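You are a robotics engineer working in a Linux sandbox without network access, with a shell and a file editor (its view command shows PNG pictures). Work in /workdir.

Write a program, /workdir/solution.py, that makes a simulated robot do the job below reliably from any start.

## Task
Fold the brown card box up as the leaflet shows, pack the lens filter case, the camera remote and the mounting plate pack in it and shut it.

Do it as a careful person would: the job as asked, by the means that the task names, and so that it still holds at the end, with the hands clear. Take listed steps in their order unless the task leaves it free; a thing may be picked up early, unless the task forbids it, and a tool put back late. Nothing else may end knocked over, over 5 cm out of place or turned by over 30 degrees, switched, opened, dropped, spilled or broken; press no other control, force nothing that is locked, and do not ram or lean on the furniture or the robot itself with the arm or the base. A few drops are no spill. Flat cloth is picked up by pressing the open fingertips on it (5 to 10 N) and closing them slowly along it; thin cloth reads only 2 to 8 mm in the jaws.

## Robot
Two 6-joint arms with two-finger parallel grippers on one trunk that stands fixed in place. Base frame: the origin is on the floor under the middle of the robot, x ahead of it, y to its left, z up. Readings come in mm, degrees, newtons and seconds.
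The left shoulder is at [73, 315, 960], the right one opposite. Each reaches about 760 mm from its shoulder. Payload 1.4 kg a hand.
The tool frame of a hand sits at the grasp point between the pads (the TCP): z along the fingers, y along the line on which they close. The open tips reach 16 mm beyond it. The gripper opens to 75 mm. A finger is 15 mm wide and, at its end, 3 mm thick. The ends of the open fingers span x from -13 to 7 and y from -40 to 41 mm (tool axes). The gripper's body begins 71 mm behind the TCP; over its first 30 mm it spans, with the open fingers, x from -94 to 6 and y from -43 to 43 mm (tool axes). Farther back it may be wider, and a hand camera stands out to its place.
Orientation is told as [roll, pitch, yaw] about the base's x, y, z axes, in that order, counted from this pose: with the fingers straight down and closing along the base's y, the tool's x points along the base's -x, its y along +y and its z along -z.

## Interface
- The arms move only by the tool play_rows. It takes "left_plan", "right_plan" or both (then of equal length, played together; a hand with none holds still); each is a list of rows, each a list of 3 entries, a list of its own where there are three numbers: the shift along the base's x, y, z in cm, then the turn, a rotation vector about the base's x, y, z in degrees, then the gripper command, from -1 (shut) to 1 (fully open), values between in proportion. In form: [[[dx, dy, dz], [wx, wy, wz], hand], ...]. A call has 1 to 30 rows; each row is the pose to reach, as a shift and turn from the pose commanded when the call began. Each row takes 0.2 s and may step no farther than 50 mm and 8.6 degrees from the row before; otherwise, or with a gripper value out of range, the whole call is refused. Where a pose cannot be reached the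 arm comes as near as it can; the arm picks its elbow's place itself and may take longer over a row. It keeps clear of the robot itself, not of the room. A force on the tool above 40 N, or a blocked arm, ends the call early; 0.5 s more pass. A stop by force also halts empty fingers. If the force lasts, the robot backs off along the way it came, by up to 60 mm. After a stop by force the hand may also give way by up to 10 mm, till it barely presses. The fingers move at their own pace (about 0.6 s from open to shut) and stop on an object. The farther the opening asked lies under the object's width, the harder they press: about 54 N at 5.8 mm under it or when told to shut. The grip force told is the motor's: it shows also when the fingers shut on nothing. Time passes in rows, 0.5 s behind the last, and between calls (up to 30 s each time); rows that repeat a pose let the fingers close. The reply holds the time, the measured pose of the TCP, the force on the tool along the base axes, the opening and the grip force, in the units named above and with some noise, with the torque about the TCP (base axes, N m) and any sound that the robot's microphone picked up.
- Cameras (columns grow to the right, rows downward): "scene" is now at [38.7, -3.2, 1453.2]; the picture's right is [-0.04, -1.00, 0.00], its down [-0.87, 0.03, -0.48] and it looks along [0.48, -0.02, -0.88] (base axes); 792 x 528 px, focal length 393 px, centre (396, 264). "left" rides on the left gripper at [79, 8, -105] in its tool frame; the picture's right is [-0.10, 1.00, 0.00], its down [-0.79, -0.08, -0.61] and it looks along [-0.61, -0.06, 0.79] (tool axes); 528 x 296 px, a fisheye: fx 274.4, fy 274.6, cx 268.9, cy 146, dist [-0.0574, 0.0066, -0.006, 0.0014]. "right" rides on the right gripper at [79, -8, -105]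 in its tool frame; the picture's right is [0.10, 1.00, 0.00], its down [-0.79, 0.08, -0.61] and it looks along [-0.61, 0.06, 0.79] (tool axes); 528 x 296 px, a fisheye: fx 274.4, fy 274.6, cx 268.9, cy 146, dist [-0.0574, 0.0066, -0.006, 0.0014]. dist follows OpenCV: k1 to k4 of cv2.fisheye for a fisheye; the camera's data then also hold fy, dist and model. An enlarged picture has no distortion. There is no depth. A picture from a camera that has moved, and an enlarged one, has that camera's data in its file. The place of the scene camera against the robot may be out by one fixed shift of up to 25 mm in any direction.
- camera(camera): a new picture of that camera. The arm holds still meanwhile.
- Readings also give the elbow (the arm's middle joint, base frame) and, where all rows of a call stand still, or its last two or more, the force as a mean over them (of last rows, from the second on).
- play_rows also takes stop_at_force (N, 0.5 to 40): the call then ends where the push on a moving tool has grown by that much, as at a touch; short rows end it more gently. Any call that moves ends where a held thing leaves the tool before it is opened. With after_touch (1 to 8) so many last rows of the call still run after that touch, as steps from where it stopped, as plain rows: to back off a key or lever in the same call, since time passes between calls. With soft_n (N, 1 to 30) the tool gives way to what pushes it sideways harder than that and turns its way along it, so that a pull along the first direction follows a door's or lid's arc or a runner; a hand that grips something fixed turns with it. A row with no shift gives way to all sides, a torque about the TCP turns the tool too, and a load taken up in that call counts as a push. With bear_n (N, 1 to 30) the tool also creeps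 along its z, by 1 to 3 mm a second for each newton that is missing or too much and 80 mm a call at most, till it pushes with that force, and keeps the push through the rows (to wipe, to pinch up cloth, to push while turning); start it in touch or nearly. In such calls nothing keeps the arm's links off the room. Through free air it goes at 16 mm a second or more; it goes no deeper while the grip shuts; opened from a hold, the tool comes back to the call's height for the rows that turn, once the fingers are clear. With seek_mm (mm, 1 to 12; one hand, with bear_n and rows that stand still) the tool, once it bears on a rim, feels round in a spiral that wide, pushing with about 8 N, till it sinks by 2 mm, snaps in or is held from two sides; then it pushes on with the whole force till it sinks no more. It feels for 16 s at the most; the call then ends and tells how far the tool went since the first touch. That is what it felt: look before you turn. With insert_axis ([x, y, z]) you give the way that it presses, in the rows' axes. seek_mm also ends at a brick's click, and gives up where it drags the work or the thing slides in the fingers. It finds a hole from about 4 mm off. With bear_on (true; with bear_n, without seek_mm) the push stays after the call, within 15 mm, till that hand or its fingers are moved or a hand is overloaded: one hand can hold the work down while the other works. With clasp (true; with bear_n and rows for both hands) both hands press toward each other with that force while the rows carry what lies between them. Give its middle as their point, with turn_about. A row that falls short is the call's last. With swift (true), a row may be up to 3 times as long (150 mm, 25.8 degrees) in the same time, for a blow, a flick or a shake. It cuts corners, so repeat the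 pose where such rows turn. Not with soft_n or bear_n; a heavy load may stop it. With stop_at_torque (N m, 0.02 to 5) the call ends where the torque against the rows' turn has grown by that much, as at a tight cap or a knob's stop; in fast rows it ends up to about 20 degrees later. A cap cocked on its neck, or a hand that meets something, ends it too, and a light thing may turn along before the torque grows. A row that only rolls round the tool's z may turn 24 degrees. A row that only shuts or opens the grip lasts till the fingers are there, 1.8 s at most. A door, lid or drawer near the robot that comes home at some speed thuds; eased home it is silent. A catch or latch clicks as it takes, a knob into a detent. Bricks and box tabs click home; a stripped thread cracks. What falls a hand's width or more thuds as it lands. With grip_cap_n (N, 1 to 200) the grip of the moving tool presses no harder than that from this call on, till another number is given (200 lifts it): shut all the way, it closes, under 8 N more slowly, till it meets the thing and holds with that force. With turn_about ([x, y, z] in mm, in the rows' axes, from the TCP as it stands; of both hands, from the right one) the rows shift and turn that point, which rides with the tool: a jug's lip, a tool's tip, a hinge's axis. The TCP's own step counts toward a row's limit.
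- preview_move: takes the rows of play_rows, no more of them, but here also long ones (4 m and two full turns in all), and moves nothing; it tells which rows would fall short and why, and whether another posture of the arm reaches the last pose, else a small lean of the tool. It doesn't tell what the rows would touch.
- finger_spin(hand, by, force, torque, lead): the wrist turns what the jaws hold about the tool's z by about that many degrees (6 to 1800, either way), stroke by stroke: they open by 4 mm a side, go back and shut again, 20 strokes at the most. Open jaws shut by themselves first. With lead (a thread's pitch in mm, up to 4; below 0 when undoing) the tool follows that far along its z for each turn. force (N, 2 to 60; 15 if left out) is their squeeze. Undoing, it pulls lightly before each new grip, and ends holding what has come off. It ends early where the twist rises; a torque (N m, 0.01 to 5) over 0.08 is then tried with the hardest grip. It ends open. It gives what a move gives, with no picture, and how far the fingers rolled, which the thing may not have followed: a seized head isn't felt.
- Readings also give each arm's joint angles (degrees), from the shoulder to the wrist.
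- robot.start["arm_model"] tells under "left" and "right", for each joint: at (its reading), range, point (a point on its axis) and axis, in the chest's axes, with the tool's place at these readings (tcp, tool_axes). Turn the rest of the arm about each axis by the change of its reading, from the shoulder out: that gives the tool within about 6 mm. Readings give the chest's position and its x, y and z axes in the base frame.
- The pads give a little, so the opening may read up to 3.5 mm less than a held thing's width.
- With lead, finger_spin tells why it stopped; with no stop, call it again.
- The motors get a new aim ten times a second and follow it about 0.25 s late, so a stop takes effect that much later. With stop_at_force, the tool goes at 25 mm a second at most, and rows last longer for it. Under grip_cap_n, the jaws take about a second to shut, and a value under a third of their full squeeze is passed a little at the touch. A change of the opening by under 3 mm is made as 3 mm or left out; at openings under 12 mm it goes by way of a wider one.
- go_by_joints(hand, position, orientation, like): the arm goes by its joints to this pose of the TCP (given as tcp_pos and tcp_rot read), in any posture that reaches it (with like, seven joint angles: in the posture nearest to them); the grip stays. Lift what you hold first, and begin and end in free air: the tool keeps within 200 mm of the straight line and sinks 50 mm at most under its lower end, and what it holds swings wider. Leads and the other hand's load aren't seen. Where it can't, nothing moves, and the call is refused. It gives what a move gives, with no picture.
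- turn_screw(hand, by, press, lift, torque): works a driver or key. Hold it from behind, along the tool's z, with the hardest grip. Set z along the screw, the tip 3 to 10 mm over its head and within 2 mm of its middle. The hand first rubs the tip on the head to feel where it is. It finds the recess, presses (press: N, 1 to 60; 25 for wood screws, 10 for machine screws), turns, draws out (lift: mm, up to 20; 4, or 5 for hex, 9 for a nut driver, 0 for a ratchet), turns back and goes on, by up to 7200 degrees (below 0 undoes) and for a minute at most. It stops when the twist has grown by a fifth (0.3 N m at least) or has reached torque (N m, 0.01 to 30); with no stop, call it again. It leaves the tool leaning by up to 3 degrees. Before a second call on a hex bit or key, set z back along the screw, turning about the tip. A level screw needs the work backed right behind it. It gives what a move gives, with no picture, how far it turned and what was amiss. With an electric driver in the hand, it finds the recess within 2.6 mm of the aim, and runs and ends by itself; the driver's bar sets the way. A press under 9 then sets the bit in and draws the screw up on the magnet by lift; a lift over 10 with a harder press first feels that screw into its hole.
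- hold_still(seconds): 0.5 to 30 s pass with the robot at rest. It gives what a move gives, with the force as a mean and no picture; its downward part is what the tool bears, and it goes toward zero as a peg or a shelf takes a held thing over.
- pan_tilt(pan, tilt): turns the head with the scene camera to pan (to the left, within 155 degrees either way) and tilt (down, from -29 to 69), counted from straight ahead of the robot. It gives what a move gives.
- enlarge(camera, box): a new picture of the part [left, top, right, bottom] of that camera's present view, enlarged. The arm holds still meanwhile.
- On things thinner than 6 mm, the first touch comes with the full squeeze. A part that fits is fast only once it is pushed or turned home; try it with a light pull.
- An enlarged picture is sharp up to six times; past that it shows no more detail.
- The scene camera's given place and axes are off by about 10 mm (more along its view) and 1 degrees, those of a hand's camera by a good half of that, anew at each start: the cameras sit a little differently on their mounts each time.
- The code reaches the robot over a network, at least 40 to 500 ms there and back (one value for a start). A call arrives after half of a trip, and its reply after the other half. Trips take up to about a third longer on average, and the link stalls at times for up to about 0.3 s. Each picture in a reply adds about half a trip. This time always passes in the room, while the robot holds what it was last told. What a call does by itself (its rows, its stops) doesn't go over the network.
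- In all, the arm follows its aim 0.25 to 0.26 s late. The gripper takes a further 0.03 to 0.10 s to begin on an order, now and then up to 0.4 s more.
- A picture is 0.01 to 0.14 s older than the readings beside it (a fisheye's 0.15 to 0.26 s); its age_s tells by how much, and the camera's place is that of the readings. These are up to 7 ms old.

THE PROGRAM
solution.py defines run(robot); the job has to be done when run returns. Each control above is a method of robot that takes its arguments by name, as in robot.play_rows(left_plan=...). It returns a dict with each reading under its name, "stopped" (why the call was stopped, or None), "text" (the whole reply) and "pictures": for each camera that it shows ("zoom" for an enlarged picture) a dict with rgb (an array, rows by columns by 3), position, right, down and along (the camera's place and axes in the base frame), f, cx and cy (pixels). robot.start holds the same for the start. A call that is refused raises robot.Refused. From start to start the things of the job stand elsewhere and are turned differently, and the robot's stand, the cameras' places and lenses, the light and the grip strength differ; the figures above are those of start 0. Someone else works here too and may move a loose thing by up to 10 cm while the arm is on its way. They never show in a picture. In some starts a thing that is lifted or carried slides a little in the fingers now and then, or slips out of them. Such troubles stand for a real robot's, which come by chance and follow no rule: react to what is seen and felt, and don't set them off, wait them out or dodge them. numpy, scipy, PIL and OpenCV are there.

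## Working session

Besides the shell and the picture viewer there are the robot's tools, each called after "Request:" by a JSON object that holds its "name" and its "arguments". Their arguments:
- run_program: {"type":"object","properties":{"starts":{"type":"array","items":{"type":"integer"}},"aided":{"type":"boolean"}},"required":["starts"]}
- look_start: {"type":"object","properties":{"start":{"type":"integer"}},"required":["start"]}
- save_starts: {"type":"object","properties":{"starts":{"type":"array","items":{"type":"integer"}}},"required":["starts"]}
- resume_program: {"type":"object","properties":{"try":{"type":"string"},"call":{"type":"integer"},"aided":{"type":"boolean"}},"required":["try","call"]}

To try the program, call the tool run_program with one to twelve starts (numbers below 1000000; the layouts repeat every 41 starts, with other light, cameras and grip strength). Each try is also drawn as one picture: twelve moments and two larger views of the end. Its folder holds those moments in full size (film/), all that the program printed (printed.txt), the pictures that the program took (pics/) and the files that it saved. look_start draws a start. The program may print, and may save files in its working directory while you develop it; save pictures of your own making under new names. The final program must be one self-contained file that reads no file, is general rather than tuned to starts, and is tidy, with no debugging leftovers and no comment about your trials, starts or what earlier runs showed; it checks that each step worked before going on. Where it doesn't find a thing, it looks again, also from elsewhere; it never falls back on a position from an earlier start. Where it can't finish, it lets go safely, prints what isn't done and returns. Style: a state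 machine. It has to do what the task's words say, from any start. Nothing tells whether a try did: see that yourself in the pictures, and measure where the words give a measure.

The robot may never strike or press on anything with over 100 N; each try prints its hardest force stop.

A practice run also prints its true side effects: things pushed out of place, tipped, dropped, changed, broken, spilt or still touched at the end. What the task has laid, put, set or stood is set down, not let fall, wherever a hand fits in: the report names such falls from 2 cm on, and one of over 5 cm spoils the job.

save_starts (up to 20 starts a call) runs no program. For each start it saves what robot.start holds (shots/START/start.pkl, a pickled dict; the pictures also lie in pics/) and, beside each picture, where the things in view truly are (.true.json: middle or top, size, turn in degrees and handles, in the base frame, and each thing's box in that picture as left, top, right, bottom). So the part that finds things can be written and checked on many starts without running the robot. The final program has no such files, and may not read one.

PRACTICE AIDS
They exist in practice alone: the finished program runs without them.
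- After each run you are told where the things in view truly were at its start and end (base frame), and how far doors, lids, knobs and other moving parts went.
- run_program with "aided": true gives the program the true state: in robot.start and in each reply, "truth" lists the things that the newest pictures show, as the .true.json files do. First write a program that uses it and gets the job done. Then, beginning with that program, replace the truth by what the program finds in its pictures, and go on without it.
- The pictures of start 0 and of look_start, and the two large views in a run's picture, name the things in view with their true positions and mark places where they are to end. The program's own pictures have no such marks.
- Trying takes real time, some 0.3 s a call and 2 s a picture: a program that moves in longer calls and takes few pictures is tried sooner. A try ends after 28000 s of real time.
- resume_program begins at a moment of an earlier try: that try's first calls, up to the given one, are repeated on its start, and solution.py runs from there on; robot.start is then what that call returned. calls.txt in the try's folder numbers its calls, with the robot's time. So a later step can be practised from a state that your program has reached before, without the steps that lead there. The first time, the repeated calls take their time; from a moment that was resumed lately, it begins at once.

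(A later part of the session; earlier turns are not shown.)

```bash
cd /workdir && cat src/d_vision.py
```

```text
# ---------------------------------------------------------------------------------------------
# Pictures
# ---------------------------------------------------------------------------------------------

CELL = 3.0
GROUND = grid(np.arange(120, 900, CELL), np.arange(-810, 810, CELL), [TABLE]).reshape(260, 540, 3)


def ground_cells(points):
    return (points[..., :2] - GROUND[0, 0, :2]) / CELL


def ground_mask(outlines, margin):
    mask = np.zeros(GROUND.shape[:2], np.uint8)
    for outline in outlines:
        cv2.fillConvexPoly(mask, cv2.convexHull(np.int32(np.round(ground_cells(outline)[:, ::-1]))), 1)
    return cv2.dilate(mask, disc(margin / CELL))


class View:
    """A picture and its camera, in the rig's frame."""

    def __init__(self, picture, sign):
        flip = vec(1, sign, 1)
        smooth = cv2.GaussianBlur(np.float32(picture["rgb"][:, ::sign]), (0, 0), 0.7)
        red, green, blue = np.moveaxis(np.log(smooth + 8), -1, 0)
        self.light, self.redness, self.greenness = (red + green + blue) / 3, red - green, green - np.maximum(red, blue)
        self.warmth = red - blue + np.log((285 - smooth[..., 2]) / (285 - smooth[..., 0])) / 2
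        self.size = vec(*red.shape[::-1])
        self.position = flip * picture["position"]
        self.axes = np.stack([sign * flip * picture["right"], flip * picture["down"], flip * picture["along"]], axis=1)
        self.focal = picture["f"]
        self.centre = vec(picture["cx"] if sign > 0 else self.size[0] - picture["cx"], picture["cy"]) - 0.5
        self.fisheye = picture.get("dist")

    def project(self, points):
        local = (points - self.position) @ self.axes
        flat, depth = local[..., :2], local[..., 2]
        if self.fisheye is None:
            return self.centre + self.focal * flat / np.maximum(depth, 1)[..., None]
        radius = length(flat) + 1e-9
        angle = np.minimum(np.arctan2(radius, depth), 1.5)
        bent = angle * np.polyval([*self.fisheye[::-1], 1], angle**2)
        return self.centre + self.focal * flat * (bent / radius)[..., None]

    def shows(self, points, shut_fingers=True):
        """Whether points lie in the picture and, for a hand's camera, clear of the fingers."""
        pixels = self.project(points)
        inside = ((pixels > 1) & (pixels < self.size - 2)).all(axis=-1)
        if self.fisheye is not None and shut_fingers:
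            across, down = np.moveaxis((pixels - self.centre) / self.focal, -1, 0)
            inside &= (np.hypot(across, down) < 0.98) & (abs(across) > np.minimum(down + 0.29, 0.65))
        return inside

    def sample(self, image, points):
        pixels = np.float32(self.project(points))
        rows = pixels.reshape(-1, pixels.shape[-2], 2)
        values = cv2.remap(image, rows, None, cv2.INTER_LINEAR, borderMode=cv2.BORDER_REPLICATE)
        return values.reshape(pixels.shape[:-1])

    def pixel_size(self, point):
        return length(point - self.position) / self.focal

    def silhouette(self, solids):
        """A mask of convex solids that are given by their corners."""
        mask = np.zeros(self.light.shape, np.uint8)
        for corners in np.int32(16 * self.project(solids)):
            cv2.fillConvexPoly(mask, cv2.convexHull(corners), 1, shift=4)
        return mask

    def from_ground(self, image):
        """A map of the table as this camera would see it."""
        corners = GROUND[[0, 0, -1, -1], [0, -1, -1, 0]]
        warp = cv2.getPerspectiveTransform(np.float32(ground_cells(corners)[:, ::-1]), np.float32(self.project(corners)))
        return cv2.warpPerspective(image, warp, self.light.shape[::-1], borderMode=cv2.BORDER_REPLICATE)


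def disc(radius):
    return cv2.getStructuringElement(cv2.MORPH_ELLIPSE, (2 * round(radius) + 1,) * 2)


def covered(image, mask):
    return cv2.mean(image, mask)[0] * cv2.countNonZero(mask)


def best_place(score, place, step, turning):
    """The place near a given one that scores highest."""
    simplex = np.vstack([np.zeros(3), np.diag([step, step, turning])])
    result = optimize.minimize(lambda shift: -score(place.shifted(*shift)), simplex[0], method="Nelder-Mead",
                               options={"initial_simplex": simplex, "xatol": 0.15, "fatol": np.inf, "maxfev": 150})
    return place.shifted(*result.x)


# ---------------------------------------------------------------------------------------------
# The flat blank, and the cameras and arms measured against it
# ---------------------------------------------------------------------------------------------

def cut_edges(spacing):
    """Points along the blank's outline, the way outward from each, and the panel that each is on."""
    outlines = [np.array([(a, b, 0) for a, b in panel[3]], float) for panel in PANELS.values()]
    rows = []
    for index, outline in enumerate(outlines):
        for start, end in zip(outline, np.roll(outline, -1, axis=0)):
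            out = np.cross(unit(end - start), UP)
            out *= np.sign(out @ (start - outline.mean(axis=0)))
            count = round(length(end - start) / spacing)
            rows += [(start + (end - start) * (step + 0.5) / count, out, index) for step in range(count)]
    points, outs, panels = map(np.array, zip(*rows))
    free = np.min([outside(points + 7 * outs, outline) for outline in outlines], axis=0) > 0
    return points[free], outs[free], panels[free]


EDGE_POINTS, EDGE_OUTS, EDGE_PANELS = cut_edges(6)
FLUTED = (abs(EDGE_OUTS[:, 0]) > 0.6) & np.isin(EDGE_PANELS, [
    index for index, name in enumerate(PANELS) if name.startswith(("near", "far"))])


def find_table_edge(view, box):
    """The x at which the floor gives way to the table."""
    warmth = view.sample(view.warmth, GROUND)
    drop = np.clip(warmth[:-4] - warmth[4:], -0.1, 0.5) * (1 - ground_mask(box.solids(), 15)[2:-2])
    x = GROUND[2:-2, 0, 0]
    return x[np.argmax(drop[:, abs(GROUND[0, :, 1]) < 450].mean(axis=1) * (x < box.place.x - 50))]


def find_blank(view):
    """The place at which the flat blank's outline fits the picture best, and how well."""
    warmth = view.sample(view.warmth, GROUND)
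    places, scores = [], []
    for yaw in range(-75, 76, 3):
        kernel = np.zeros((281, 281), np.float32)
        for offset in (-14, -9, -4, 4, 9, 14):
            cells = np.int32(np.round((EDGE_POINTS + offset * EDGE_OUTS) @ turn(2, yaw).T / CELL)) + 140
            np.add.at(kernel, (cells[:, 0], cells[:, 1]), -np.sign(offset) / (3 * len(cells)))
        _, score, _, (column, row) = cv2.minMaxLoc(cv2.filter2D(warmth, -1, kernel))
        places.append(Place(*GROUND[row, column, :2], yaw))
        scores.append(score)
    return places[np.argmax(scores)], max(scores)


def card_colours(view, place):
    """The warmth of the card and of the table, taken on both sides of the flat blank's outline."""
    shown = view.shows(place.world(EDGE_POINTS))
    inside, beyond = (view.sample(view.warmth, place.world(EDGE_POINTS + offset * EDGE_OUTS))[shown]
                      for offset in (-10, 10))
    return np.percentile(inside, 60), np.percentile(beyond, 40)


def card_map(view, card, table):
    """From 1 on brown card to -1 on the table."""
    span = np.clip(card - table, 0.5, 0.85)
    return np.float32(np.clip(4 * (view.warmth - table) / span - 2, -1, 1))


def match_outline(view, place, reach):
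    """Points of the blank's outline, the way across it, how far that way the picture has it, and how clearly."""
    points, outs = place.world(EDGE_POINTS), EDGE_OUTS @ place.axes.T
    points[:, 2] += CARD * (((points - view.position) * outs).sum(-1) > 0)
    shown = view.shows(points)
    points, outs = points[shown], outs[shown]
    across = unit(np.cross(points - view.position, np.cross(outs, UP)))
    across *= np.sign((across * outs).sum(-1))[:, None]
    step = max(0.5, reach / 12)
    offsets = step * np.arange(-round(reach / step) - 4, round(reach / step) + 5)
    card = card_map(view, *card_colours(view, place))
    profiles = view.sample(card, points[:, None] + across[:, None] * offsets[:, None])
    drops = ndimage.correlate1d(profiles, vec(1, 1.5, 1.5, 1, 0, -1, -1.5, -1.5, -1) / 10, axis=1)[:, 3:-3]
    best = 1 + np.argmax(drops[:, 1:-1] - 0.2 * abs(offsets[4:-4]) / reach, axis=1)
    before, peak, after = (drops[np.arange(len(best)), best + k] for k in (-1, 0, 1))
    fraction = np.clip((after - before) / (2 * np.maximum(2 * peak - before - after, 1e-3)), -0.5, 0.5)
    return points, across, offsets[best + 3] + step * fraction, np.clip(2 * peak - 0.3, 0, 1)


def locate_camera(view, place, reach, spread):
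    """Move a view's camera so that it sees the flat blank where the picture shows it.

    Gives the covariance of the camera's shift and turn, and the share of the outline that fits.
    """
    position, axes = view.position, view.axes
    prior, change = np.diag(np.repeat(spread, 3) ** -2.0), np.zeros(6)
    for reach in np.geomspace(reach, 3, 8):
        if view.shows(place.world(EDGE_POINTS)).sum() < 20:
            return np.linalg.inv(prior), 0.0
        points, across, offsets, clarity = match_outline(view, place, reach)
        slopes = -np.hstack([across, np.radians(np.cross(points - view.position, across))])
        step = np.zeros(6)
        for _ in range(4):
            misses = offsets - slopes @ step
            weights = clarity / (1 + (misses / (reach / 4 + 0.3))**2)**2 / 1.5**2
            information = slopes.T @ (weights[:, None] * slopes) + prior
            step = np.linalg.solve(information, slopes.T @ (weights * offsets) - prior @ change)
        change += step
        view.position, view.axes = position + change[:3], rotation(change[3:]) @ axes
    return np.linalg.inv(information), np.mean((clarity > 0.3) & (abs(misses) < 1.5))


class HandCamera:
    """Pictures of the flat blank from one hand. They show how its arm and its camera's mount are off."""

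    SPREAD = np.concatenate([(1.5, 2, 2, 3, 3, 3), [1.5] * 6, [5] * 3, [0.6] * 3])
    MIDDLE = vec(0, 20, 90, 70, 0, 0)

    def __init__(self, hand, view, told):
        self.hand, self.lens = hand, view
        self.offset, self.mount = (view.position - told.position) @ told.axes, told.axes.T @ view.axes
        self.errors = np.zeros(len(self.SPREAD))
        self.views, self.poses, self.weights = [], [], []

    def viewpoints(self, box, count):
        """Poses above the blank that show much of its outline and differ widely in their joint angles."""
        random, outline = np.random.default_rng(0), box.place.world(EDGE_POINTS)
        poses, joints = [], []
        for a, b, z, yaw, tilt_x, tilt_y in random.uniform((-150, -380, 75, 0, -30, -30), (130, 230, 110, 360, 30, 30), (2500, 6)):
            axes = rotation(vec(tilt_x, tilt_y, 0)) @ turn(2, yaw) @ FINGERS_DOWN
            tip = box.place.point(a, b, z)
            pose, body = aim(self.hand, tip, axes, 0), tip + HAND_BODY @ axes.T
            angles, margin = inverse_kinematics(self.hand, pose.position, axes)
            if margin > 10 and tip[0] > 290 and (body > (230, -np.inf, TABLE + 90)).all() and body[:, 0].max() < box.place.x + 170:
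                self.lens.position, self.lens.axes = self.camera(pose, self.errors)
                if (self.lens.shows(outline) & (length(outline - self.lens.position) < 380)).sum() > 70:
                    poses.append(pose)
                    joints.append(angles * (2, 2, 1, 1, 1.5, 0.5))
        chosen, joints = [0], np.array(joints)
        while len(chosen) < min(count, len(poses)):
            chosen.append(np.argmax(length(joints[:, None] - joints[chosen]).min(axis=1)))
        return [poses[index] for index in sorted(chosen, key=lambda index: joints[index, 5])]

    def all_poses(self):
        return Pose(np.array([pose.position for pose in self.poses]), np.array([pose.axes for pose in self.poses]))

    def arm(self, errors):
        return Arm(self.hand, errors[:6] - errors[6:12] * self.MIDDLE / 100, 1 + errors[6:12] / 100)

    def camera(self, told, errors):
        tool = self.arm(errors).true(told)
        return tool.position + tool.axes @ (self.offset + errors[12:15]), tool.axes @ rotation(errors[15:]) @ self.mount

    def locate(self, place, reach, spread):
        self.weights = []
        for view, position, axes in zip(self.views, *self.camera(self.all_poses(), self.errors)):
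            view.position, view.axes = position, axes
            covariance, fit = locate_camera(view, place, reach, spread)
            covariance += np.diag(np.repeat((1, 0.2), 3) ** 2)
            self.weights.append((fit > 0.5) * np.linalg.inv(np.linalg.cholesky(covariance)))

    def misses(self, errors, place, other_place):
        """How far the cameras, carried from one place of the blank to another, lie from where the arm has them."""
        position, axes = self.camera(self.all_poses(), errors)
        seen = place.world(other_place.local(position)) - [view.position for view in self.views]
        turns = place.axes @ other_place.axes.T @ axes @ [view.axes.T for view in self.views]
        misses = np.hstack([seen, Rotation.from_matrix(turns).as_rotvec(degrees=True)])
        return np.concatenate([np.einsum("nij,nj->ni", self.weights, misses).ravel(), errors / self.SPREAD])


def calibrate_arms(cameras, first_place):
    """Fit the errors of both arms to their pictures, and give the blank's place that goes with them."""
    place, values = first_place, np.zeros(3 + 2 * len(HandCamera.SPREAD))

    def misses(values):
        parts = [camera.misses(errors, place, first_place.shifted(*values[:3]))
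                 for camera, errors in zip(cameras, np.split(values[3:], 2))]
        return np.concatenate(parts + [values[:3] / (15, 15, 1.5)])

    for reach, spread in ((45, (25, 4)), (24, (15, 4)), (10, (15, 4))):
        for camera in cameras:
            camera.locate(place, reach, spread)
        values = optimize.least_squares(misses, values, loss="cauchy", f_scale=2.5, max_nfev=25).x
        place = first_place.shifted(*values[:3])
        for camera, errors in zip(cameras, np.split(values[3:], 2)):
            camera.errors = errors
    return place


# ---------------------------------------------------------------------------------------------
# Finding the box and the things
# ---------------------------------------------------------------------------------------------

CHAINS = (("front", "top", "inner"), ("back", "lid", "flap"))


class BoxFit:
    """Fits the box to a picture: its silhouette to the card's colour, its cut edges to their flutes.

    Sharp steps of colour count double, as sunlit card throws a soft brown glow on the table.
    Nothing counts where the background itself has the card's colour.
    """

    def __init__(self, view, colours, background, former):
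        self.view, self.former = view, former
        self.pixel = view.pixel_size(former.place.origin)
        fine, coarse = (cv2.GaussianBlur(view.warmth, (0, 0), size / self.pixel) for size in (0.6, 8))
        card = (card_map(view, *colours) + 2 * np.clip((fine - coarse) / 0.12, -1, 1)) / 3
        self.trust = (1 - view.from_ground(background)) / 2
        self.card = self.trust * (card - 1 + self.trust) * (view.redness < 0.7)
        corners = np.sqrt(np.maximum(cv2.cornerMinEigenVal(view.light, 3), 0))
        self.flutes = np.clip(cv2.GaussianBlur(corners, (0, 0), 1.0) / 0.04, 0, 1)

    def score(self, box):
        turns, shifts = box.transforms()
        panels = EDGE_PANELS[FLUTED]
        edges = np.einsum("nij,nj->ni", turns[panels], EDGE_POINTS[FLUTED]) + shifts[panels]
        mask = self.view.silhouette(SOLIDS @ np.swapaxes(turns, 1, 2) + shifts[:, None])
        return covered(self.card, mask) * self.pixel**2 + 40 * self.view.sample(self.flutes, edges).sum()

    def quality(self, box):
        """The step across the silhouette's outline, from 0 to 1."""
        mask, band = self.view.silhouette(box.solids()), disc(5 / self.pixel)
        within, around = mask - cv2.erode(mask, band), cv2.dilate(mask, band) - mask
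        step = cv2.mean(self.card, within)[0] - cv2.mean(self.card, around)[0]
        return step / 2 / max(cv2.mean(self.trust, around)[0], 0.5)

    def slide(self, box, step):
        return box.changed(best_place(lambda place: self.score(box.changed(place)), box.place, step, step / 3))

    def fold(self, box, ranges, doubt=0):
        """The best of all combinations of angles. Doubt is the price of leaving the former ones."""
        trials = [box.changed(**dict(zip(ranges, angles))) for angles in grid(*ranges.values())]
        change = np.array([sum(abs(trial.angles[name] - self.former.angles[name]) for name in ranges) for trial in trials])
        return trials[np.argmax([self.score(trial) for trial in trials] - doubt * np.log1p(change / 3))]

    def search(self, box, expected):
        """Try the expected ranges of angles: together for panels that hang on one another, then singly."""
        for chain in CHAINS:
            names = [name for name in chain if name in expected]
            if len(names) > 1:
                box = self.fold(box, {name: np.linspace(*expected[name], 20 if len(names) == 2 else 9) for name in names})
        for name, (low, high) in expected.items():
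            box = self.fold(box, {name: np.arange(low, high + 1, 1.5)})
        return box

    def polish(self, box, expected):
        for name in list(PANELS)[1:]:
            low, high = expected.get(name, (0, max(self.former.angles[name] + 5, 96)))
            for reach, step in ((24, 2), (1.5, 0.5)):
                angles = np.unique(np.clip(box.angles[name] + np.arange(-reach, reach + step, step), low, high))
                box = self.fold(box, {name: angles}, 0 if name in expected else 60)
        return box

    def fit(self, places, expected):
        guess = self.former.changed(**{name: np.mean(limits) for name, limits in expected.items()})
        box = max((self.slide(guess.changed(place), 12) for place in places), key=self.score)
        for step in (6, 3):
            box = self.slide(self.search(box, expected), step)
        return self.slide(self.polish(box, expected), 1.5)


def ring(radius, count=8):
    return radius * turn(2, np.arange(count) * 360 / count)[..., 0]


class ItemFit:
    """Finds a thing in a picture: the case by its green, the pack by its red, the remote by its buttons."""

    BUTTONS = np.array([(0, 25.5, ITEM_HEIGHT), (-8.3, 2.5, ITEM_HEIGHT), (8.3, 2.5, ITEM_HEIGHT), (0, -15.5, ITEM_HEIGHT)])
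    PROBES = BUTTONS[:, None] + vec(1.45, 1, 1, 1)[:, None, None] * np.vstack([ring(2.2), ring(6.8)])

    def __init__(self, view, name):
        self.view, self.name, self.buttons = view, name, name == "camera remote"
        colour = (view.greenness - 0.05) / 0.06 if name == "lens filter case" else (view.redness - 0.5) / 0.2
        self.colour = np.clip(colour, -1, 1)

    def marks(self, place):
        """How well each of the remote's buttons stands out from the ring around it."""
        probes = place.world(self.PROBES)
        values = np.vstack([self.view.sample(self.view.redness, probes[0]), -self.view.sample(self.view.light, probes[1:])])
        return np.tanh((values[:, :8].mean(axis=1)[:, None] - values[:, 8:]) / 0.5)

    def mask(self, place):
        return self.view.silhouette(item_corners(self.name, place)[None])

    def score(self, place):
        return self.marks(place).mean() if self.buttons else covered(self.colour, self.mask(place))

    def quality(self, place):
        if self.buttons:
            return np.sort(self.marks(place), axis=1)[:, 1:4].mean(axis=1).min()
        mask, pixel = self.mask(place), self.view.pixel_size(place.origin)
        around = cv2.dilate(mask, disc(10 / pixel)) - cv2.dilate(mask, disc(4 / pixel))
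        return (self.colour[mask > 0] > 0).mean() - 2 * (self.colour[around > 0] > 0).mean() if around.any() else 0

    def seeds(self, region):
        """Spots within a region of the ground map that have the thing's colour and about its size."""
        image, size = (self.view.redness, 5) if self.buttons else (self.colour, 18)
        top = self.view.sample(image, GROUND + ITEM_HEIGHT * UP)
        blobs = cv2.GaussianBlur(top, (0, 0), size / CELL) - cv2.GaussianBlur(top, (0, 0), 2 * size / CELL)
        peaks = (blobs == cv2.dilate(blobs, disc(2 * size / CELL))) & (blobs > 0.04) & (region > 0)
        peaks &= self.view.shows(GROUND, shut_fingers=False)
        return GROUND[peaks][np.argsort(-blobs[peaks])[:16 if self.buttons else 4]]

    def find(self, region):
        """The thing's place, or None."""
        found = []
        for seed in self.seeds(region):
            places = [Place(*(seed - self.buttons * turn(2, yaw) @ self.BUTTONS[0])[:2], yaw)
                      for yaw in range(0, 360 if self.buttons else 180, 8)]
            found.append(best_place(self.score, max(places, key=self.score), 3, 6))
        best = max(found, key=self.quality, default=None)
        return best if best and self.quality(best) > 0.3 else None


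class Eyes:
    """All that the job knows of the table comes from here."""

    def __init__(self, rig):
        self.rig = rig
        self.head, self.cameras = None, {}
        self.colours, self.background, self.room, self.table_edge = None, None, None, None

    def picture(self, camera):
        real = camera if camera == "scene" else self.rig.real(camera)
        return self.rig.call("camera", camera=real)["pictures"][real]

    def from_head(self, picture):
        view = View(picture, self.rig.sign)
        view.position, view.axes = self.head.position, self.head.axes
        return view

    def from_hand(self, hand):
        view, camera = View(self.picture(hand), self.rig.sign), self.cameras[hand]
        view.position, view.axes = camera.camera(self.rig.told(hand), camera.errors)
        return view

    def enlarged(self, points, margin):
        pixels, size = self.head.project(points) + 0.5, self.head.size
        if self.rig.sign < 0:
            pixels[:, 0] = size[0] - pixels[:, 0]
        needed = np.ptp(pixels, axis=0) + 2 * margin / self.head.pixel_size(points.mean(axis=0))
        half = size * np.clip((needed / size).max(), 1 / 6, 1) / 2
        middle = np.clip((pixels.min(axis=0) + pixels.max(axis=0)) / 2, half, size - half)
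        box = [round(value) for value in (*(middle - half), *(middle + half))]
        return self.from_head(self.rig.call("enlarge", camera="scene", box=box)["pictures"]["zoom"])

    def blank(self):
        """Find the flat blank, and mirror the rig if its front wall points to the right."""
        for pan, tilt in ((0, 55), (0, 62), (15, 48), (-15, 48)):
            self.rig.call("pan_tilt", pan=pan, tilt=tilt)
            picture = self.picture("scene")
            places, scores = zip(*(find_blank(View(picture, sign * self.rig.sign)) for sign in (1, -1)))
            if scores[1] > scores[0]:
                self.rig.mirror()
            self.head, box = View(picture, self.rig.sign), Box(places[np.argmax(scores)])
            if self.align_head(box, 24) > 0.5:
                return box
        raise Stuck("the flat blank is not to be seen")

    def align_head(self, box, reach):
        view = self.enlarged(box.corners(), 40)
        fit = locate_camera(view, box.place, reach, (25, 1.5))[1]
        self.head.position, self.head.axes = view.position, view.axes
        self.colours = card_colours(view, box.place)
        return fit

    def survey(self):
        """Find the blank, and measure the arms and all cameras against it while it lies still."""
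        for _ in range(3):
            box = self.blank()
            for hand in HANDS:
                camera = self.cameras[hand] = HandCamera(hand, View(self.picture(hand), self.rig.sign), self.rig.told(hand))
                self.rig.move(**{hand: [jaws(0)]})
                for pose in camera.viewpoints(box, 18):
                    self.rig.travel(hand, pose)
                    self.rig.wait(0.5)
                    camera.views.append(View(self.picture(hand), self.rig.sign))
                    camera.poses.append(self.rig.told(hand))
                self.rig.park()
            former = self.head.project(box.corners())
            if self.align_head(box, 8) < 0.5 or length(self.head.project(box.corners()) - former).max() > 1.5:
                continue
            place = calibrate_arms(self.cameras.values(), box.place)
            if min(np.any(camera.weights, axis=(1, 2)).sum() for camera in self.cameras.values()) >= 8:
                self.rig.arms = {hand: camera.arm(camera.errors) for hand, camera in self.cameras.items()}
                self.head.position = place.world(box.place.local(self.head.position))
                self.head.axes = place.axes @ box.place.axes.T @ self.head.axes
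                self.map_table(Box(place))
                return Box(place)
        raise Stuck("the arms cannot be measured against the blank")

    def map_table(self, box):
        """Note what the table looks like without the blank and the things, and where it has room."""
        view = self.from_head(self.picture("scene"))
        self.table_edge = find_table_edge(view, box)
        items = [item_corners(name, item) for name, item in self.items().items()]
        taken, beyond_edge = ground_mask([*box.solids(), *items], 20) > 0, GROUND[..., 0] < self.table_edge + 6
        card = cv2.dilate(view.sample(card_map(view, *self.colours), GROUND), disc(1))
        self.background = np.float32(np.where(beyond_edge, 1, np.where(taken, -1, card)))
        warmth = view.sample(view.warmth, GROUND)
        table = ~taken & ~beyond_edge & (GROUND[..., 0] < box.place.x + 150) & (abs(GROUND[..., 1]) < 450)
        strange = (warmth > np.percentile(warmth[table], 90) + 0.12) | (view.sample(view.greenness, GROUND) > 0.05)
        strange = cv2.morphologyEx(np.uint8(strange & ~taken | beyond_edge), cv2.MORPH_OPEN, disc(2))
        self.room = CELL * ndimage.distance_transform_edt(strange == 0)

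    def room_at(self, points):
        """How far points lie from the table's edges and from whatever stands on it for good."""
        return ndimage.map_coordinates(self.room, np.moveaxis(ground_cells(points), -1, 0), order=1)

    def box(self, former, goal, expected):
        """The box as it is now. It may have gone to a goal, and some of its angles may have changed within ranges."""
        places = [former.place] + ([goal] if goal else [])
        for margin in (35, 150, 300):
            limits = [former.changed(place, **{name: ends[end] for name, ends in expected.items()})
                      for place in places for end in (0, 1)]
            view = self.enlarged(np.concatenate([box.corners() for box in limits]), margin)
            fit = BoxFit(view, self.colours, self.background, former)
            box = fit.fit(places, expected)
            if fit.quality(box) > 0.5 and view.shows(box.corners()).all():
                return box
            places = places + [box.place]
        raise Stuck("the box is not to be seen as expected")

    def table_views(self):
        """Ever closer views of the whole table, the last ones from the hands."""
        yield self.from_head(self.picture("scene"))
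        for y in (300, -300):
            yield self.enlarged(grid((200, 800), (y - 340, y + 340), [TABLE]), 0)
        for hand, side in zip(HANDS, (1, -1)):
            for y in (480, 250, 20):
                self.rig.travel(hand, Pose(vec(330, side * y, 1030), FINGERS_DOWN))
                self.rig.move(**{hand: [jaws(0)]}, rest=2)
                view = self.from_hand(hand)
                self.rig.park()
                yield view

    def items(self):
        """The places of the three things."""
        found, region = {}, np.uint8(GROUND[..., 0] > self.table_edge)
        for view in self.table_views():
            found |= {name: ItemFit(view, name).find(region) for name in ITEMS if not found.get(name)}
            if all(found.values()):
                return found
        raise Stuck(f"the {next(name for name in ITEMS if not found[name])} is not to be seen")

    def item(self, name, near, hand=None, cover=None):
        """A close look for one thing, from the head or a hand, perhaps past a solid that covers part of it."""
        corners = item_corners(name, near)
        view = self.from_hand(hand) if hand else self.enlarged(corners, 40)
        fit = ItemFit(view, name)
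        if cover is not None:
            fit.colour *= 1 - view.silhouette(cover[None])
        return fit.find(ground_mask([corners], 20))
```

```bash
cd /workdir && head -c 29000 src/e_skills.py
```

```text
# ---------------------------------------------------------------------------------------------
# Folding
# ---------------------------------------------------------------------------------------------

LEANS = (0, 10, -10, 20, -20, 30, -30)
IN_REACH = 32


def easiest(options, costs):
    index = int(np.argmin(costs))
    return options[index], float(costs[index])


class Hands:
    """The single moves of the job. Each starts from the box as it was last seen."""

    def __init__(self, rig):
        self.rig = rig
        self.failed_grips = []

    def plane(self, hand, place, name, shift=0, side=1, lean=0):
        _, point, inward, _ = PANELS[name]
        inward = place.vector(*inward)
        return Plane(self.rig, hand, place.point(*point) + np.cross(UP, inward) * shift, inward, side, lean)

    def choose(self, hand, name, stages, leans=LEANS, play=None, load=None, edge=0):
        """The easiest way (shift, side, lean) for a hand to work at a crease, and its cost.

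        Stages pair places of the box with fingertip poses (u, z, roll) that are needed there.
        A load (u, force) is pressed down in the last of these. The panel's rim, where the hand
        meets it, should lie beyond the x of an edge.
        """
        ways = [(shift * side, side, lean) for shift in np.linspace(*(play or PLAY[name]), 5)
                for side in (1, -1) for lean in leans]
        costs = np.zeros(len(ways))
        for place, keys in stages:
            planes = [self.plane(hand, place, name, *way) for way in ways]
            tips, axes = map(np.array, zip(*(plane.keys(keys) for plane in planes)))
            costs = np.maximum(costs, strain(hand, tips, axes))
        if load:
            force = 4 * planes[0].inward - load[1] * UP
            at = np.array([plane.point(load[0], 0) for plane in planes])
            costs += np.maximum(0, sag(hand, tips[:, -1], axes[:, -1], force, at) - 15)
        costs += [3 * max(0, edge - plane.point(-DEPTH[name], 0)[0]) for plane in planes]
        return easiest(ways, costs + [abs(shift) / 50 + 0.15 * abs(lean) for shift, _, lean in ways])

    def pressing_axes(self, hand, tips, bodies, along, strict=3):
        """Tool axes for shut fingers on the card, with the hand's width along a direction."""
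        options = [(frame(-body, turn(2, yaw) @ along), strict * abs(sind(yaw)) + 3 * index)
                   for index, body in enumerate(bodies) for yaw in range(0, 360, 15)]
        axes = np.array([[option] * len(tips) for option, _ in options])
        costs = strain(hand, np.array(tips), axes) + [extra for _, extra in options]
        return easiest(options, costs)[0][0]

    def drag(self, start, goal, table_edge):
        """Slide the flat blank under two fingertips."""
        spots = {}
        for hand, b in zip(HANDS, (110, -200)):
            short = max(table_edge + 35, 290) - min(place.point(0, b)[0] for place in (start, goal))
            spots[hand] = (np.clip(short, -20, 70), b)
        axes = {}
        for hand, out in zip(HANDS, (1, -1)):
            tips = [place.point(*spots[hand], z) for place in (start, goal) for z in (3, 70)]
            bodies = [vec(-back, 0.35 * out, 1) for back in (0, 0.25, 0.5)]
            axes[hand] = self.pressing_axes(hand, tips, bodies, vec(0, out, 0))

        def both(tips, press=0, pulls=dict.fromkeys(HANDS, 0)):
            return {hand: [aim(hand, tip, axes[hand], 0, pulls[hand] - UP * press) for tip in tips[hand]]
                    for hand in HANDS}

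        def over(places, z):
            return {hand: [place.point(*spots[hand], z) for place in places] for hand in HANDS}

        for hand, poses in both(over([start], 60)).items():
            self.rig.travel(hand, poses[0])
        self.rig.move(**both(over([start], 14)), rest=1, grip_cap_n=200)
        self.rig.move(**both(over([start], 1), 5), step=10)
        ways = {hand: goal.point(*spot) - start.point(*spot) for hand, spot in spots.items()}
        headings = {hand: way / max(length(way), 15) for hand, way in ways.items()}
        ends = {hand: self.rig.tip(hand) + ways[hand] + 8 * headings[hand] for hand in HANDS}
        pulls = {hand: 3.5 * headings[hand] for hand in HANDS}
        places = [start.towards(goal, share) for share in (0.25, 0.5, 0.75, 1)]
        for _ in range(4):
            self.rig.move(**both(over(places, 1), 5, pulls), step=15, rest=1)
            short = {hand: (ends[hand] - self.rig.tip(hand)) * (1, 1, 0) for hand in HANDS}
            if max(map(length, short.values())) < 6:
                break
            places = [goal]
            pulls = {hand: pulls[hand] + short[hand] / max(6, length(short[hand]) / 2) for hand in HANDS}
        tips = {hand: self.rig.tip(hand) for hand in HANDS}
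        self.rig.move(**both({hand: [tips[hand]] for hand in HANDS}, 3))
        self.rig.move(**both({hand: [tips[hand] + UP * z for z in (10, 20, 80)] for hand in HANDS}))

    def carry(self, box, goal):
        """Slide the box by a side that stands."""
        options = []
        for name in ("near", "far"):
            angle = box.angles[name]
            if angle > 60:
                keys = [(*(vec(0, 1.5) + r * ray(angle)), angle - 90) for r in (37, 100)]
                for hand in HANDS:
                    way, cost = self.choose(hand, name, [(box.place, keys), (goal, keys)], play=(-35, 35))
                    options.append((cost, hand, name, way))
        _, hand, name, way = min(options)
        angle = box.angles[name]

        def pose(place, height, width):
            return self.plane(hand, place, name, *way).pose(*(vec(0, 1.5) + height * ray(angle)), angle - 90, width)

        self.rig.travel(hand, pose(box.place, 100, 40))
        self.rig.move(**{hand: [pose(box.place, 80, 40), pose(box.place, 37, 40)]}, rest=1)
        self.rig.move(**{hand: [jaws(0)]}, rest=1, grip_cap_n=200)
        path = [pose(box.place.towards(goal, share), 37, 0) for share in np.linspace(0, 1, 7)[1:]]
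        self.rig.move(**{hand: path}, step=20, swing=5, rest=1)
        self.rig.settle(hand, path[-1])
        self.rig.move(**{hand: [jaws(30), pose(goal, 100, 30)]})

    def hold(self, hand, place, a, b, press, lean=(0, 0), pull=0):
        """Pin the card to the table with shut fingers, the hand leaning by angles along a and b."""
        tip = place.point(a, b, CARD)
        body = place.vector(*np.tan(np.radians(lean)), 1)
        axes = self.pressing_axes(hand, [tip], [body], place.vector(1, 0), 25)
        self.rig.travel(hand, aim(hand, tip + 100 * UP, axes))
        self.rig.move(**{hand: [aim(hand, tip + 75 * UP, axes, 0), aim(hand, tip + 15 * UP, axes, 0)]},
                      rest=1, grip_cap_n=200)
        self.rig.move(**{hand: [aim(hand, tip, axes, 0, -2 * UP),
                                aim(hand, tip, axes, 0, place.vector(0, pull, -press))]}, step=12)
        return hand, tip, axes

    def unhold(self, hold):
        hand, tip, axes = hold
        self.rig.move(**{hand: [aim(hand, tip + UP * height, axes, 0) for height in (10, 110)]}, step=20)

    def pry(self, box, name, hand, table_edge, offset):
        """Start a panel that lies flat: one fingertip pins its crease, the other levers its edge."""
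        depth, press = DEPTH[name], 20
        keys = ((-30, 0, -4), (-26, 10, 18), (-23, 18, 38))
        way, _ = self.choose(hand, name, [(box.place, keys)], load=(15, press), edge=table_edge + 20)
        plane = self.plane(hand, box.place, name, *way)
        width, middle, roll = min(75, depth + 22), 2 - depth / 2 + offset, -3.0

        def flat(z, width, force):
            return plane.pose(middle, z, roll, width, push=(0, -force), at=(middle, 0))

        plane.arrive(flat(70, width, 0), flat(15, width, 0), times=2)
        plane.go(flat(1.5, width, 2), flat(1.5, width, 0.6 * press), step=12)
        z = np.clip(plane.where()[1], -10, 10)
        gain, former = 0.07, 0
        for _ in range(5):
            plane.go(flat(z, width, 0.8 * press))
            centre = plane.pressure_centre()
            if -26 < centre < 4:
                break
            gain *= 0.6 if centre * former < 0 else 1
            former, roll = centre, roll + gain * (-11 - centre)
        plane.go(flat(z, depth + 5, 0.8 * press), grip_cap_n=30)
        plane.level = roll

        def lever(roll, shift, push):
            return plane.pose(u, z, roll, depth - 15, width / 2, (push, -press), (u + shift, 0))

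        for roll, squeeze in ((4, 8), (12, 10), (21, 12), (30, 13), (38, 14)):
            width = plane.width()
            u, z = plane.where(width / 2)
            lead = [lever(0, -width / 2, 0), lever(0, -width / 3, 1), lever(1, -width / 6, 2)] if roll == 4 else []
            plane.go(*lead, lever(roll, min(roll, 23) * 13 / press, 3), swing=3, grip_cap_n=squeeze)
            if self.rig.squeeze(hand) < 2 and plane.width() < depth - 8:
                break
        width = plane.width()
        plane.go(plane.pose(u, z, 0.8 * roll, 75, width / 2, (0, -5), (u, 0)),
                 plane.pose(u, z + 8, 0.3 * roll, 75, width / 2), plane.pose(u, 70, 0, 75, 37.5), step=20, swing=6)

    def pinch(self, plane, depth, angle):
        """Shut the jaws on a panel that has left the table; this stands it upright between them."""
        width = min(75, depth * cosd(angle) + 22)
        z = 0 if angle < 35 else depth * sind(angle) - 22
        bite = depth * sind(angle) - z
        middle = width / 2 - depth * cosd(angle) - 13
        plane.arrive(plane.pose(middle, 90, 0, width), plane.pose(middle, max(z + 15, 15), 0, width))
        if z:
            plane.go(plane.pose(middle, z + 1.5, 0, width))
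        else:
            plane.go(*[plane.pose(middle, 1.5, 0, width, push=(0, -force), at=(middle, 0)) for force in (2, 5)],
                     step=12)
            plane.bias = plane.bias + UP * np.clip(plane.where()[1] - 1.5, -8, 8)
        touch = bite / np.tan(np.radians(min(angle, 85)))
        poses = []
        for width, lead in [(w, w + 5) for w in np.arange(touch + 4, 12, -5)] + [(0, 10), (0, 5), (0, 0)]:
            now = max(angle, atand(bite, lead))
            u = min(lead, touch) / 2 - depth * cosd(now)
            poses.append(plane.pose(u, 1.5 + depth * sind(now) - bite, 0, width, push=(0, -4), at=(u / 2, 0)))
        plane.go(*poses, rest=1)
        if 1 < plane.width() < 8:
            return True
        plane.go(jaws(40), plane.pose(0, 100, 0, 40))
        return False

    @staticmethod
    def crease_under(plane):
        """Where the pinched panel's crease is (u), and how far above it the fingertips are."""
        u, z = plane.where()
        radius = (z - 1.5) / cosd(plane.roll())
        return u - radius * sind(plane.roll()), radius

    def fold_over(self, box, name, hand, goal):
        """Pinch a panel, slide the box to the goal by it, and fold it so far that it rests upright."""
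        depth = DEPTH[name]
        r = depth - 20
        for peak in (48, 44, 40):
            stages = [(box.place, ((-25, 0, 0), (0, r, 0), (0, 90, 0))),
                      (goal, ((0, r, 0), (0, 90, 0), (r * sind(peak), r * cosd(peak), peak)))]
            way, cost = self.choose(hand, name, stages, leans=LEANS[:5])
            if cost < IN_REACH:
                break
        plane = self.plane(hand, box.place, name, *way)
        if not self.pinch(plane, depth, box.angles[name]):
            return False
        foot, radius = self.crease_under(plane)
        floor = plane.bias[2]

        def roll(place, angle, press, moment, out=0, width=0):
            plane = self.plane(hand, place, name, *way)
            plane.bias = UP * floor
            u, z = vec(foot, 1.5) + (radius - floor + out) * ray(90 + angle)
            return plane.pose(u, z, angle, width, push=(0, -press), at=(foot + 1000 * moment / max(press, 1), 0))

        if not box.place.near(goal, 1, 1):
            path = [roll(box.place.towards(goal, share), 0, 0, 0) for share in np.linspace(0, 1, 5)]
            plane.go(*path, step=20, swing=5, rest=1)
        plane.go(*[roll(goal, angle, 4, 0.2) for angle in np.linspace(0, peak, 7)[1:]], rest=1)
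        self.rig.wait(5.5)
        held = 1 < plane.width() < 8 and plane.roll() > peak - 15
        rest = (76 + peak) * 0.63 - 90
        plane.go(*[roll(goal, angle, 1, 0) for angle in np.linspace(peak, rest, 5)[1:]],
                 jaws(30), roll(goal, rest, 0, 0, 45, 30))
        return held

    def flatten(self, box, name, hand, peak):
        """Press a standing panel far over, between a fingertip on the card and one behind it."""
        depth, press, shove = DEPTH[name], 17, 5
        u = min(69 - depth * cosd(box.angles[name]), depth + 8)
        keys = ((u - 37, 0, 0), (u - 37, 80, 0), (u - 32, 22, 32), (u - 10, 10, 32))
        way, _ = self.choose(hand, name, [(box.place, keys)], load=(u - 5, press))
        plane = self.plane(hand, box.place, name, *way)
        tips, axes = plane.keys(keys)
        press *= min(1, 18.5 / sag(hand, tips[-1], axes[-1], 4 * plane.inward - press * UP, plane.point(u - 5, 0)))
        z = 3

        def pose(roll, width, force, back=0, push=0):
            return plane.pose(u, z, roll, width, width / 2, (push, -force), (u - back, 0))

        plane.arrive(plane.pose(u, 85, 0, 75, 37.5), plane.pose(u, 75, 0, 75, 37.5))
        plane.go(plane.pose(u, 15, 0, 75, 37.5), pose(4, 75, 2), pose(4, 75, 7), step=20)
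        u, z = plane.where(37.5)
        plane.bias = vec(0, 0, 0)
        touch = vec(0, 1.5) + min(35, depth - 15) * ray(peak) + 1.5 * ray(peak - 90)
        width, roll = np.hypot(u - touch[0], touch[1] - 4), atand(touch[1] - 4, u - touch[0])
        if roll > 32:
            slope = np.tan(np.radians(180 - peak))
            width, roll = (u * slope - 1) / (sind(32) + cosd(32) * slope), 32
        plane.go(pose(4, 75, press), pose(32, 70, press, 0, shove / 2),
                 *[pose(32, w, press, 8, shove) for w in np.linspace(70, width + 6, 6)[1:]], swing=5, rest=1)
        plane.go(pose(roll, width, press, 10, shove / 2), rest=2)
        self.rig.wait(5)
        u = plane.where(plane.width() / 2)[0]
        plane.go(pose(roll, width + 6, 0.7 * press, 5), pose(25, 50, 8), pose(15, 72, 6), pose(8, 75, 3),
                 plane.pose(u - 3, z + 15, 3, 75, 37.5), plane.pose(u - 10, 85, 0, 75, 37.5), step=20)

    def turn_ear(self, box, name):
        """Pinch an ear from above and twist it round its crease."""
        side_name, point, inward, _ = PANELS[name]
        sign, stand = np.sign(point[0]), box.angles[side_name]
        corner = box.place.point(sign * HALF, point[1], CARD / 2)
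        straight = -box.place.vector(*inward)
        start, peak = max(20, box.angles[name]), 151

        def directions(tilt, angle):
            up = box.place.vector(sign * cosd(tilt), 0, sind(tilt))
            return up, straight * cosd(angle) + box.place.vector(-sign * sind(tilt), 0, cosd(tilt)) * sind(angle)

        def target(way, angle, height, free=False):
            side, lean, tilt = way
            up, out = directions(tilt, angle)
            axes = frame(out * sind(lean) - up * cosd(lean), out * side)
            if not free:
                return corner + up * height + out * 40, axes
            true_up, out = directions(stand, angle if angle > 40 else angle / 3)
            return corner + true_up * 45 + up * (height - 45) + out * 40, axes

        ways = [(side, lean, tilt) for side in (1, -1) for lean in LEANS[:5] for tilt in (78, 85, 92, 99)]
        keys = ((start, 85, True), (start, 35), (peak / 2, 35), (peak, 35), (75, 85, True))
        tips, axes = (np.array([[target(way, *key)[part] for key in keys] for way in ways]) for part in (0, 1))
        margins = inverse_kinematics("left", tips - axes @ TIP, axes)[1].min(-1)
        way, _ = easiest(ways, [0.3 * (abs(lean) + abs(tilt - 85)) for _, lean, tilt in ways] - np.minimum(margins, 15))

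        def pose(angle, height, width, press=0, free=False):
            return aim("left", *target(way, angle, height, free), width, -press * UP)

        self.rig.travel("left", pose(start, 85, 36, free=True))
        self.rig.move(left=[pose(start, 80, 36, free=True)], rest=1)
        self.rig.move(left=[pose(start, 37, 36, free=True)], rest=1)
        self.rig.move(left=[jaws(0), pose(start, 37, 0)], grip_cap_n=200)
        self.rig.move(left=[pose(angle, 37, 0, 2) for angle in np.linspace(start, peak, 19)[1:]], swing=8.2, rest=1)
        self.rig.wait(5)
        rest = (peak - 14) * 0.64
        self.rig.move(left=[pose(angle, 37, 0) for angle in np.linspace(peak, rest, 8)[1:]], swing=8.2)
        self.rig.move(left=[jaws(28), pose(rest, 85, 28, free=True)])

    def lift_front(self, box):
        """Pinch the inner wall and swing the front wall up by it, so that both stay half folded."""
        plane = self.plane("left", box.place, "inner", side=-1)
        if not self.pinch(plane, DEPTH["inner"], box.angles["inner"]):
            return False
        radius = self.crease_under(plane)[1]
        hold = self.hold("right", box.place, -25, -18, 18, lean=(-8, -32), pull=3)
        plane = self.plane("left", box.place, "front", side=-1)

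        def pose(angle, roll, force, width=0):
            edge = vec(0, 1.5) + WALL * ray(angle)
            return plane.pose(*(edge + radius * ray(90 + roll)), roll, width, push=force * ray(angle + 90), at=edge)

        plane.go(*[pose(angle, 25 * angle / 85, 4.5) for angle in (10, 20, 30, 40, 55, 70, 85)], step=15)
        self.rig.wait(3)
        plane.go(pose(70, 15, 2), pose(52, 0, 0), rest=1)
        plane.go(jaws(30), pose(52, 0, 0).raised(45, 30))
        self.unhold(hold)
        return True

    def roll_front(self, box):
        """Stand the front wall up, roll the inner wall over the ears and press its tabs home."""
        hold = self.hold("right", box.place, 0, -15, 18, lean=(-5, -25), pull=3)
        plane = self.plane("left", box.place, "front", -42, side=-1)
        self.rig.travel("left", plane.straddle(-110, 100, -30, 72))
        plane.go(plane.straddle(-110, 100, -30, 72), plane.straddle(-115, 45, -68, 72),
                 plane.straddle(-100, 32, -68, 72), rest=1, grip_cap_n=200)
        plane.bias = self.rig.settle("left", plane.straddle(-100, 32, -68, 72))
        poses = [plane.straddle(u, 32, -68, 72, (force, 0)) for u, force in ((-50, 2), (-20, 2.5), (-2.5, 4))]
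        poses += [plane.span(on_inner_wall(fold, 52), vec(-3, 34), (3, min(-2, -4.5 * sind(fold))))
                  for fold in (50, 65, 80, 90, 100)]
        plane.go(*poses, step=22, swing=6, rest=1)
        plane.go(*[plane.span(vec(*inner), vec(-5, z), (0, -force), inner)
                   for inner, z, force in (((48, 46), 30, 8), ((46, 36), 24, 12), ((44, 24), 18, 12))], step=12, rest=2)
        plane.go(plane.span(vec(44, 10), vec(-3, 10), (0, -6), (40, 8)), rest=2)
        plane.go(*[plane.span(vec(u, 12), vec(-1.5, 12), (0, -2)) for u in (36, 30, 24, 18, 14)], rest=2)
        clicked = self.seat_tabs(plane)
        self.unhold(hold)
        return clicked

    def seat_tabs(self, plane):
        """Bear down on the wall's top with the fingers' roots while the tips squeeze the wall's foot."""
        def pose(lean, z, width, force):
            plane.lean = -lean
            tip, axes = plane.point(3.4, z) + plane.bias, plane.axes(0)
            return aim("left", tip, axes, width, -force * UP, tip + axes @ vec(-90, 0, -87))

        self.rig.sounds = ""
        plane.go(*[pose(lean, 12, 15, 4) for lean in (12, 18, 24)], swing=4, rest=2)
        for force in (20, 25):
            plane.go(pose(24, 16, 15, 12), pose(24, 16, 15, 12), pose(24, 16, 15, force), rest=3)
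            for width in (8, 15, 0):
                plane.go(pose(24, 16, width, force), rest=5)
            if "click" in self.rig.sounds:
                break
        plane.go(pose(24, 20, 30, 0), rest=1)
        plane.go(pose(10, 100, 30, 0))
        return "click" in self.rig.sounds

    def plane_for(self, hand, place, name, poses, sides=(1, -1)):
        """The plane in which a hand reaches all that poses(plane) gives most easily."""
        leans = LEANS + (40, -40)
        planes = [self.plane(hand, place, name, 0, side, lean) for side in sides for lean in leans]
        rows = [poses(plane) for plane in planes]
        axes = np.array([[pose.axes for pose in row] for row in rows])
        tips = np.array([[pose.position for pose in row] for row in rows]) + axes @ TIP
        return easiest(planes, strain(hand, tips, axes) + [0.15 * abs(plane.lean) for plane in planes])[0]

    def raise_back(self, box):
        """Lift the lid by its flap, then push it on from below until the back wall is upright."""
        flap, top = box.angles["flap"], 58
        rest = (top - 22) * 0.55
        hold = self.hold("left", box.place, 0, 25, 12, lean=(0, 25))

        def by_flap(plane, angle, out, width, force=0):
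            bend = min(0.42 * angle, 8)
            tip = on_lid(angle - bend, bend, LID) + out * ray(angle + flap)
            return plane.pose(*tip, 0.92 * angle + flap - 90, width, push=force * ray(angle + 90))

        def from_below(plane, angle, force=0, slip=0):
            tip = on_lid(angle, 0, LID + slip, -2) - 42 * ray(max(angle, 44))
            return plane.pose(*tip, 0.4 * max(0, angle - 44) - 65, 0, push=force * ray(angle + 90))

        def from_behind(plane, angle, force=0):
            return plane.pose(*on_lid(90, angle, 135, -4), -45, 0, push=force * ray(180 + angle))

        if box.angles["back"] + box.angles["lid"] < 17:
            keys = ((0, 80), (0, 26), (25, 26), (top, 26), (20, 75))
            plane = self.plane_for("right", box.place, "back", lambda p: [by_flap(p, *key, 0) for key in keys])
            plane.arrive(by_flap(plane, 0, 80, 40), by_flap(plane, 0, 70, 40))
            plane.go(by_flap(plane, 0, 26, 40), rest=1)
            plane.go(jaws(0), rest=2)
            plane.go(*[by_flap(plane, angle, 26, 0, 1.5) for angle in np.linspace(0, top, 9)[1:]], step=25, rest=5)
            plane.go(*[by_flap(plane, angle, 26, 0) for angle in np.linspace(top, rest, 4)[1:]], step=25)
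            plane.go(jaws(30), by_flap(plane, rest, 75, 30))
        else:
            rest = box.angles["back"] + box.angles["lid"]
        plane = self.plane_for("right", box.place, "back",
                               lambda p: [from_below(p, angle) for angle in (rest - 5, 50, 90)] + [from_behind(p, 30)])
        edge = on_lid(rest, 0, LID)
        self.rig.travel("right", plane.pose(*(edge + (-50, 80)), -10, 0))
        plane.go(plane.pose(*(edge + (-50, 0)), -55, 0), plane.pose(*(edge + (-20, -40)), -65, 0),
                 from_below(plane, rest - 4), rest=1)
        plane.go(*[from_below(plane, angle, 1.2, 0.08 * (angle - rest)) for angle in np.linspace(rest, 90, 8)], step=25)
        plane.go(from_behind(plane, 12, 2.5), from_behind(plane, 24, 2), from_behind(plane, 32, 1.5), rest=10)
        plane.go(from_behind(plane, 15), *[from_below(plane, angle) for angle in (90, 75, 60)],
                 plane.pose(-170, 220, -20, 0))
        self.unhold(hold)

    def shut_lid(self, box):
        """The right hand brings the lid over, the left hand tucks its flap in, the right presses it home."""
        def behind(plane, angle, forward=0, down=0):
            wall, start, way = vec(-1.5, 48), on_lid(90, angle, 0, -5.5), ray(90 + angle)
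            along = way @ (wall - start)
            lid = start + way * (along + np.sqrt(along**2 - length(wall - start)**2 + 73**2))
            return plane.span(lid, wall, (forward, -down), lid)

        def stop(angle, forward):
            pose = behind(back, angle)
            tip = back.point(-1.5, 48)
            return aim("right", pose.position + pose.axes @ TIP, pose.axes, pose.width, back.inward * forward, tip)

        def over(plane, angle, distance, width, slant=36, push=(0, 0)):
            u, z = on_lid(90, angle, distance, -2)
            return plane.pose(2 * HALF - u, z, 90 - angle - slant, width, width / 2, push)

        front = self.plane_for("left", box.place, "front", lambda p: [
            p.straddle(-14, 100, 0, 36), p.straddle(-2, 30, 0, 10), p.straddle(-2, 30, -35, 36),
            p.straddle(-50, 100, -35, 36), over(p, 40, 150, 75, 50), over(p, 79, 120, 50)])
        back = self.plane_for("right", box.place, "back", lambda p: [
            p.straddle(-200, 28, -68, 30), p.straddle(-100, 28, -68, 50), behind(p, 20), behind(p, 90)])

        front.arrive(front.straddle(-14, 100, 0, 36), front.straddle(-14, 75, 0, 36))
        front.go(front.straddle(-14, 30, 0, 36))
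        front.go(jaws(0), rest=4, grip_cap_n=15)
        back.arrive(back.straddle(-250, 110, -45, 30), back.straddle(-230, 28, -68, 30))
        back.go(back.straddle(-120, 28, -68, 40), back.straddle(-75, 35, -68, 60, (1, 0)),
                back.straddle(-40, 44, -68, 73, (2, 0)), behind(back, 20, 4), step=20, rest=1)
        front.go(*[front.straddle(-2, 30, roll, width, (force, 0))
                   for roll, width, force in ((-5, 14, 2), (-15, 22, 3), (-25, 30, 3), (-35, 36, 3))])
        back.go(*[behind(back, angle, 3, angle / 25) for angle in (30, 40, 50)], swing=6, rest=1)
        self.rig.move(right=[behind(back, 52, 0, 2.5)], left=[front.straddle(-2, 30, -35, 36)])
        front.go(front.straddle(-50, 100, -35, 36), front.straddle(-60, 190, -10, 75), front.straddle(0, 205, 0, 75))
        front.go(over(front, 54, 138, 75, 36), over(front, 62, 135, 75, 30, (0, -1)), step=15, rest=1)
        self.rig.move(left=[over(front, 63, 135, 62, 33, (1, -1)), over(front, 64, 128, 52, 36, (2, -1)),
                            over(front, 65, 122, 50, 36, (3.5, -1))],
                      right=[stop(54, 1), stop(54, 2), stop(54, 3.5)], step=8, rest=2)
        self.rig.move(left=[over(front, angle, 122, 50, 36, (3.5, -2)) for angle in (70, 75, 79)],
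                      right=[stop(angle, 3.5) for angle in (58, 63, 68)], step=8, rest=2)
        self.rig.move(left=[over(front, 79, 126, 62, 25, (1, -2))], right=[behind(back, 81, 1, 5)], swing=4, rest=1)
        front.go(over(front, 68, 135, 75, 25), front.straddle(-60, 150, -10, 75))
        back.go(behind(back, 86, 0, 8), behind(back, 92, 0, 15), swing=3, rest=10)
        back.go(behind(back, 90), behind(back, 88).raised(25), step=8, rest=1)
        self.rig.lift("right", 100)

    def grips(self, name, item, obstacles, leans, skews=(0,)):
        """Planes in which a hand can take a thing across its width, each with its cost."""
        width, depth = ITEMS[name]
        reach = min(75, width + 26) / 2 + 3
        ways = [(quarter + skew, side, lean, 0.25 * abs(skew) + 0.15 * abs(lean))
                for quarter in ((0, 90) if width == depth else (0,))
                for skew in skews for side in (1, -1) for lean in leans]
        result = []
        for hand in HANDS:
            planes = [Plane(self.rig, hand, item.origin, item.vector(cosd(yaw), sind(yaw)), side, lean)
                      for yaw, side, lean, _ in ways]
            tips, axes = map(np.array, zip(*(plane.keys(((0, 2, 0), (0, 40, 0), (0, 80, 0))) for plane in planes)))
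            outline = np.vstack([grid((7, -20), (-reach, reach), [0]), HAND_BODY])
            points = tips[:, :1] + outline @ np.swapaxes(axes[:, 0], -1, -2)
            costs = strain(hand, tips, axes) + [way[-1] for way in ways] + 2 * obstacles(points).max(-1)
            for failed in self.failed_grips:
                if failed.hand == hand and length(failed.origin - item.origin) < 20:
                    costs += 10 * (angle_between(axes[:, 0], failed.axes(0)) < 15)
            result += zip(planes, costs)
        return sorted(result, key=lambda grip: grip[1])

    def reach_for(self, plane, name):
        """Hover where the hand's camera sees the thing ahead of the open fingers."""
        back = plane.along * plane.side * 20
        above, ready = (plane.pose(0, z, 0, min(75, ITEMS[name][0] + 26)) for z in (90, 60))
        self.rig.travel(plane.hand, above)
        plane.go(Pose(ready.position + back, ready.axes, ready.width), rest=2, grip_cap_n=200)

    def pick(self, plane, name):
        """Go down round a thing until the fingertips feel the table, and take it."""
        width = min(75, ITEMS[name][0] + 26)
        plane.go(plane.pose(0, 34, 0, width), rest=1)
        plane.bias = self.rig.settle(plane.hand, plane.pose(0, 34, 0, width))
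        plane.go(plane.pose(0, 14, 0, width), *[plane.pose(0, 0, 0, width, push=(0, -force)) for force in (2, 6)],
                 step=14)
        floor = plane.where()[1]
        if floor < 11:
            plane.go(plane.pose(0, floor + 2, 0, width), plane.pose(0, floor + 2, 0, 0), rest=5, grip_cap_n=30)
            if self.holds(plane.hand, name):
                plane.bias = plane.bias + UP * floor
                return True
        plane.go(jaws(width), plane.pose(0, 80, 0, width))
        self.failed_grips.append(plane)
        return False

    def holds(self, hand, name):
       
```

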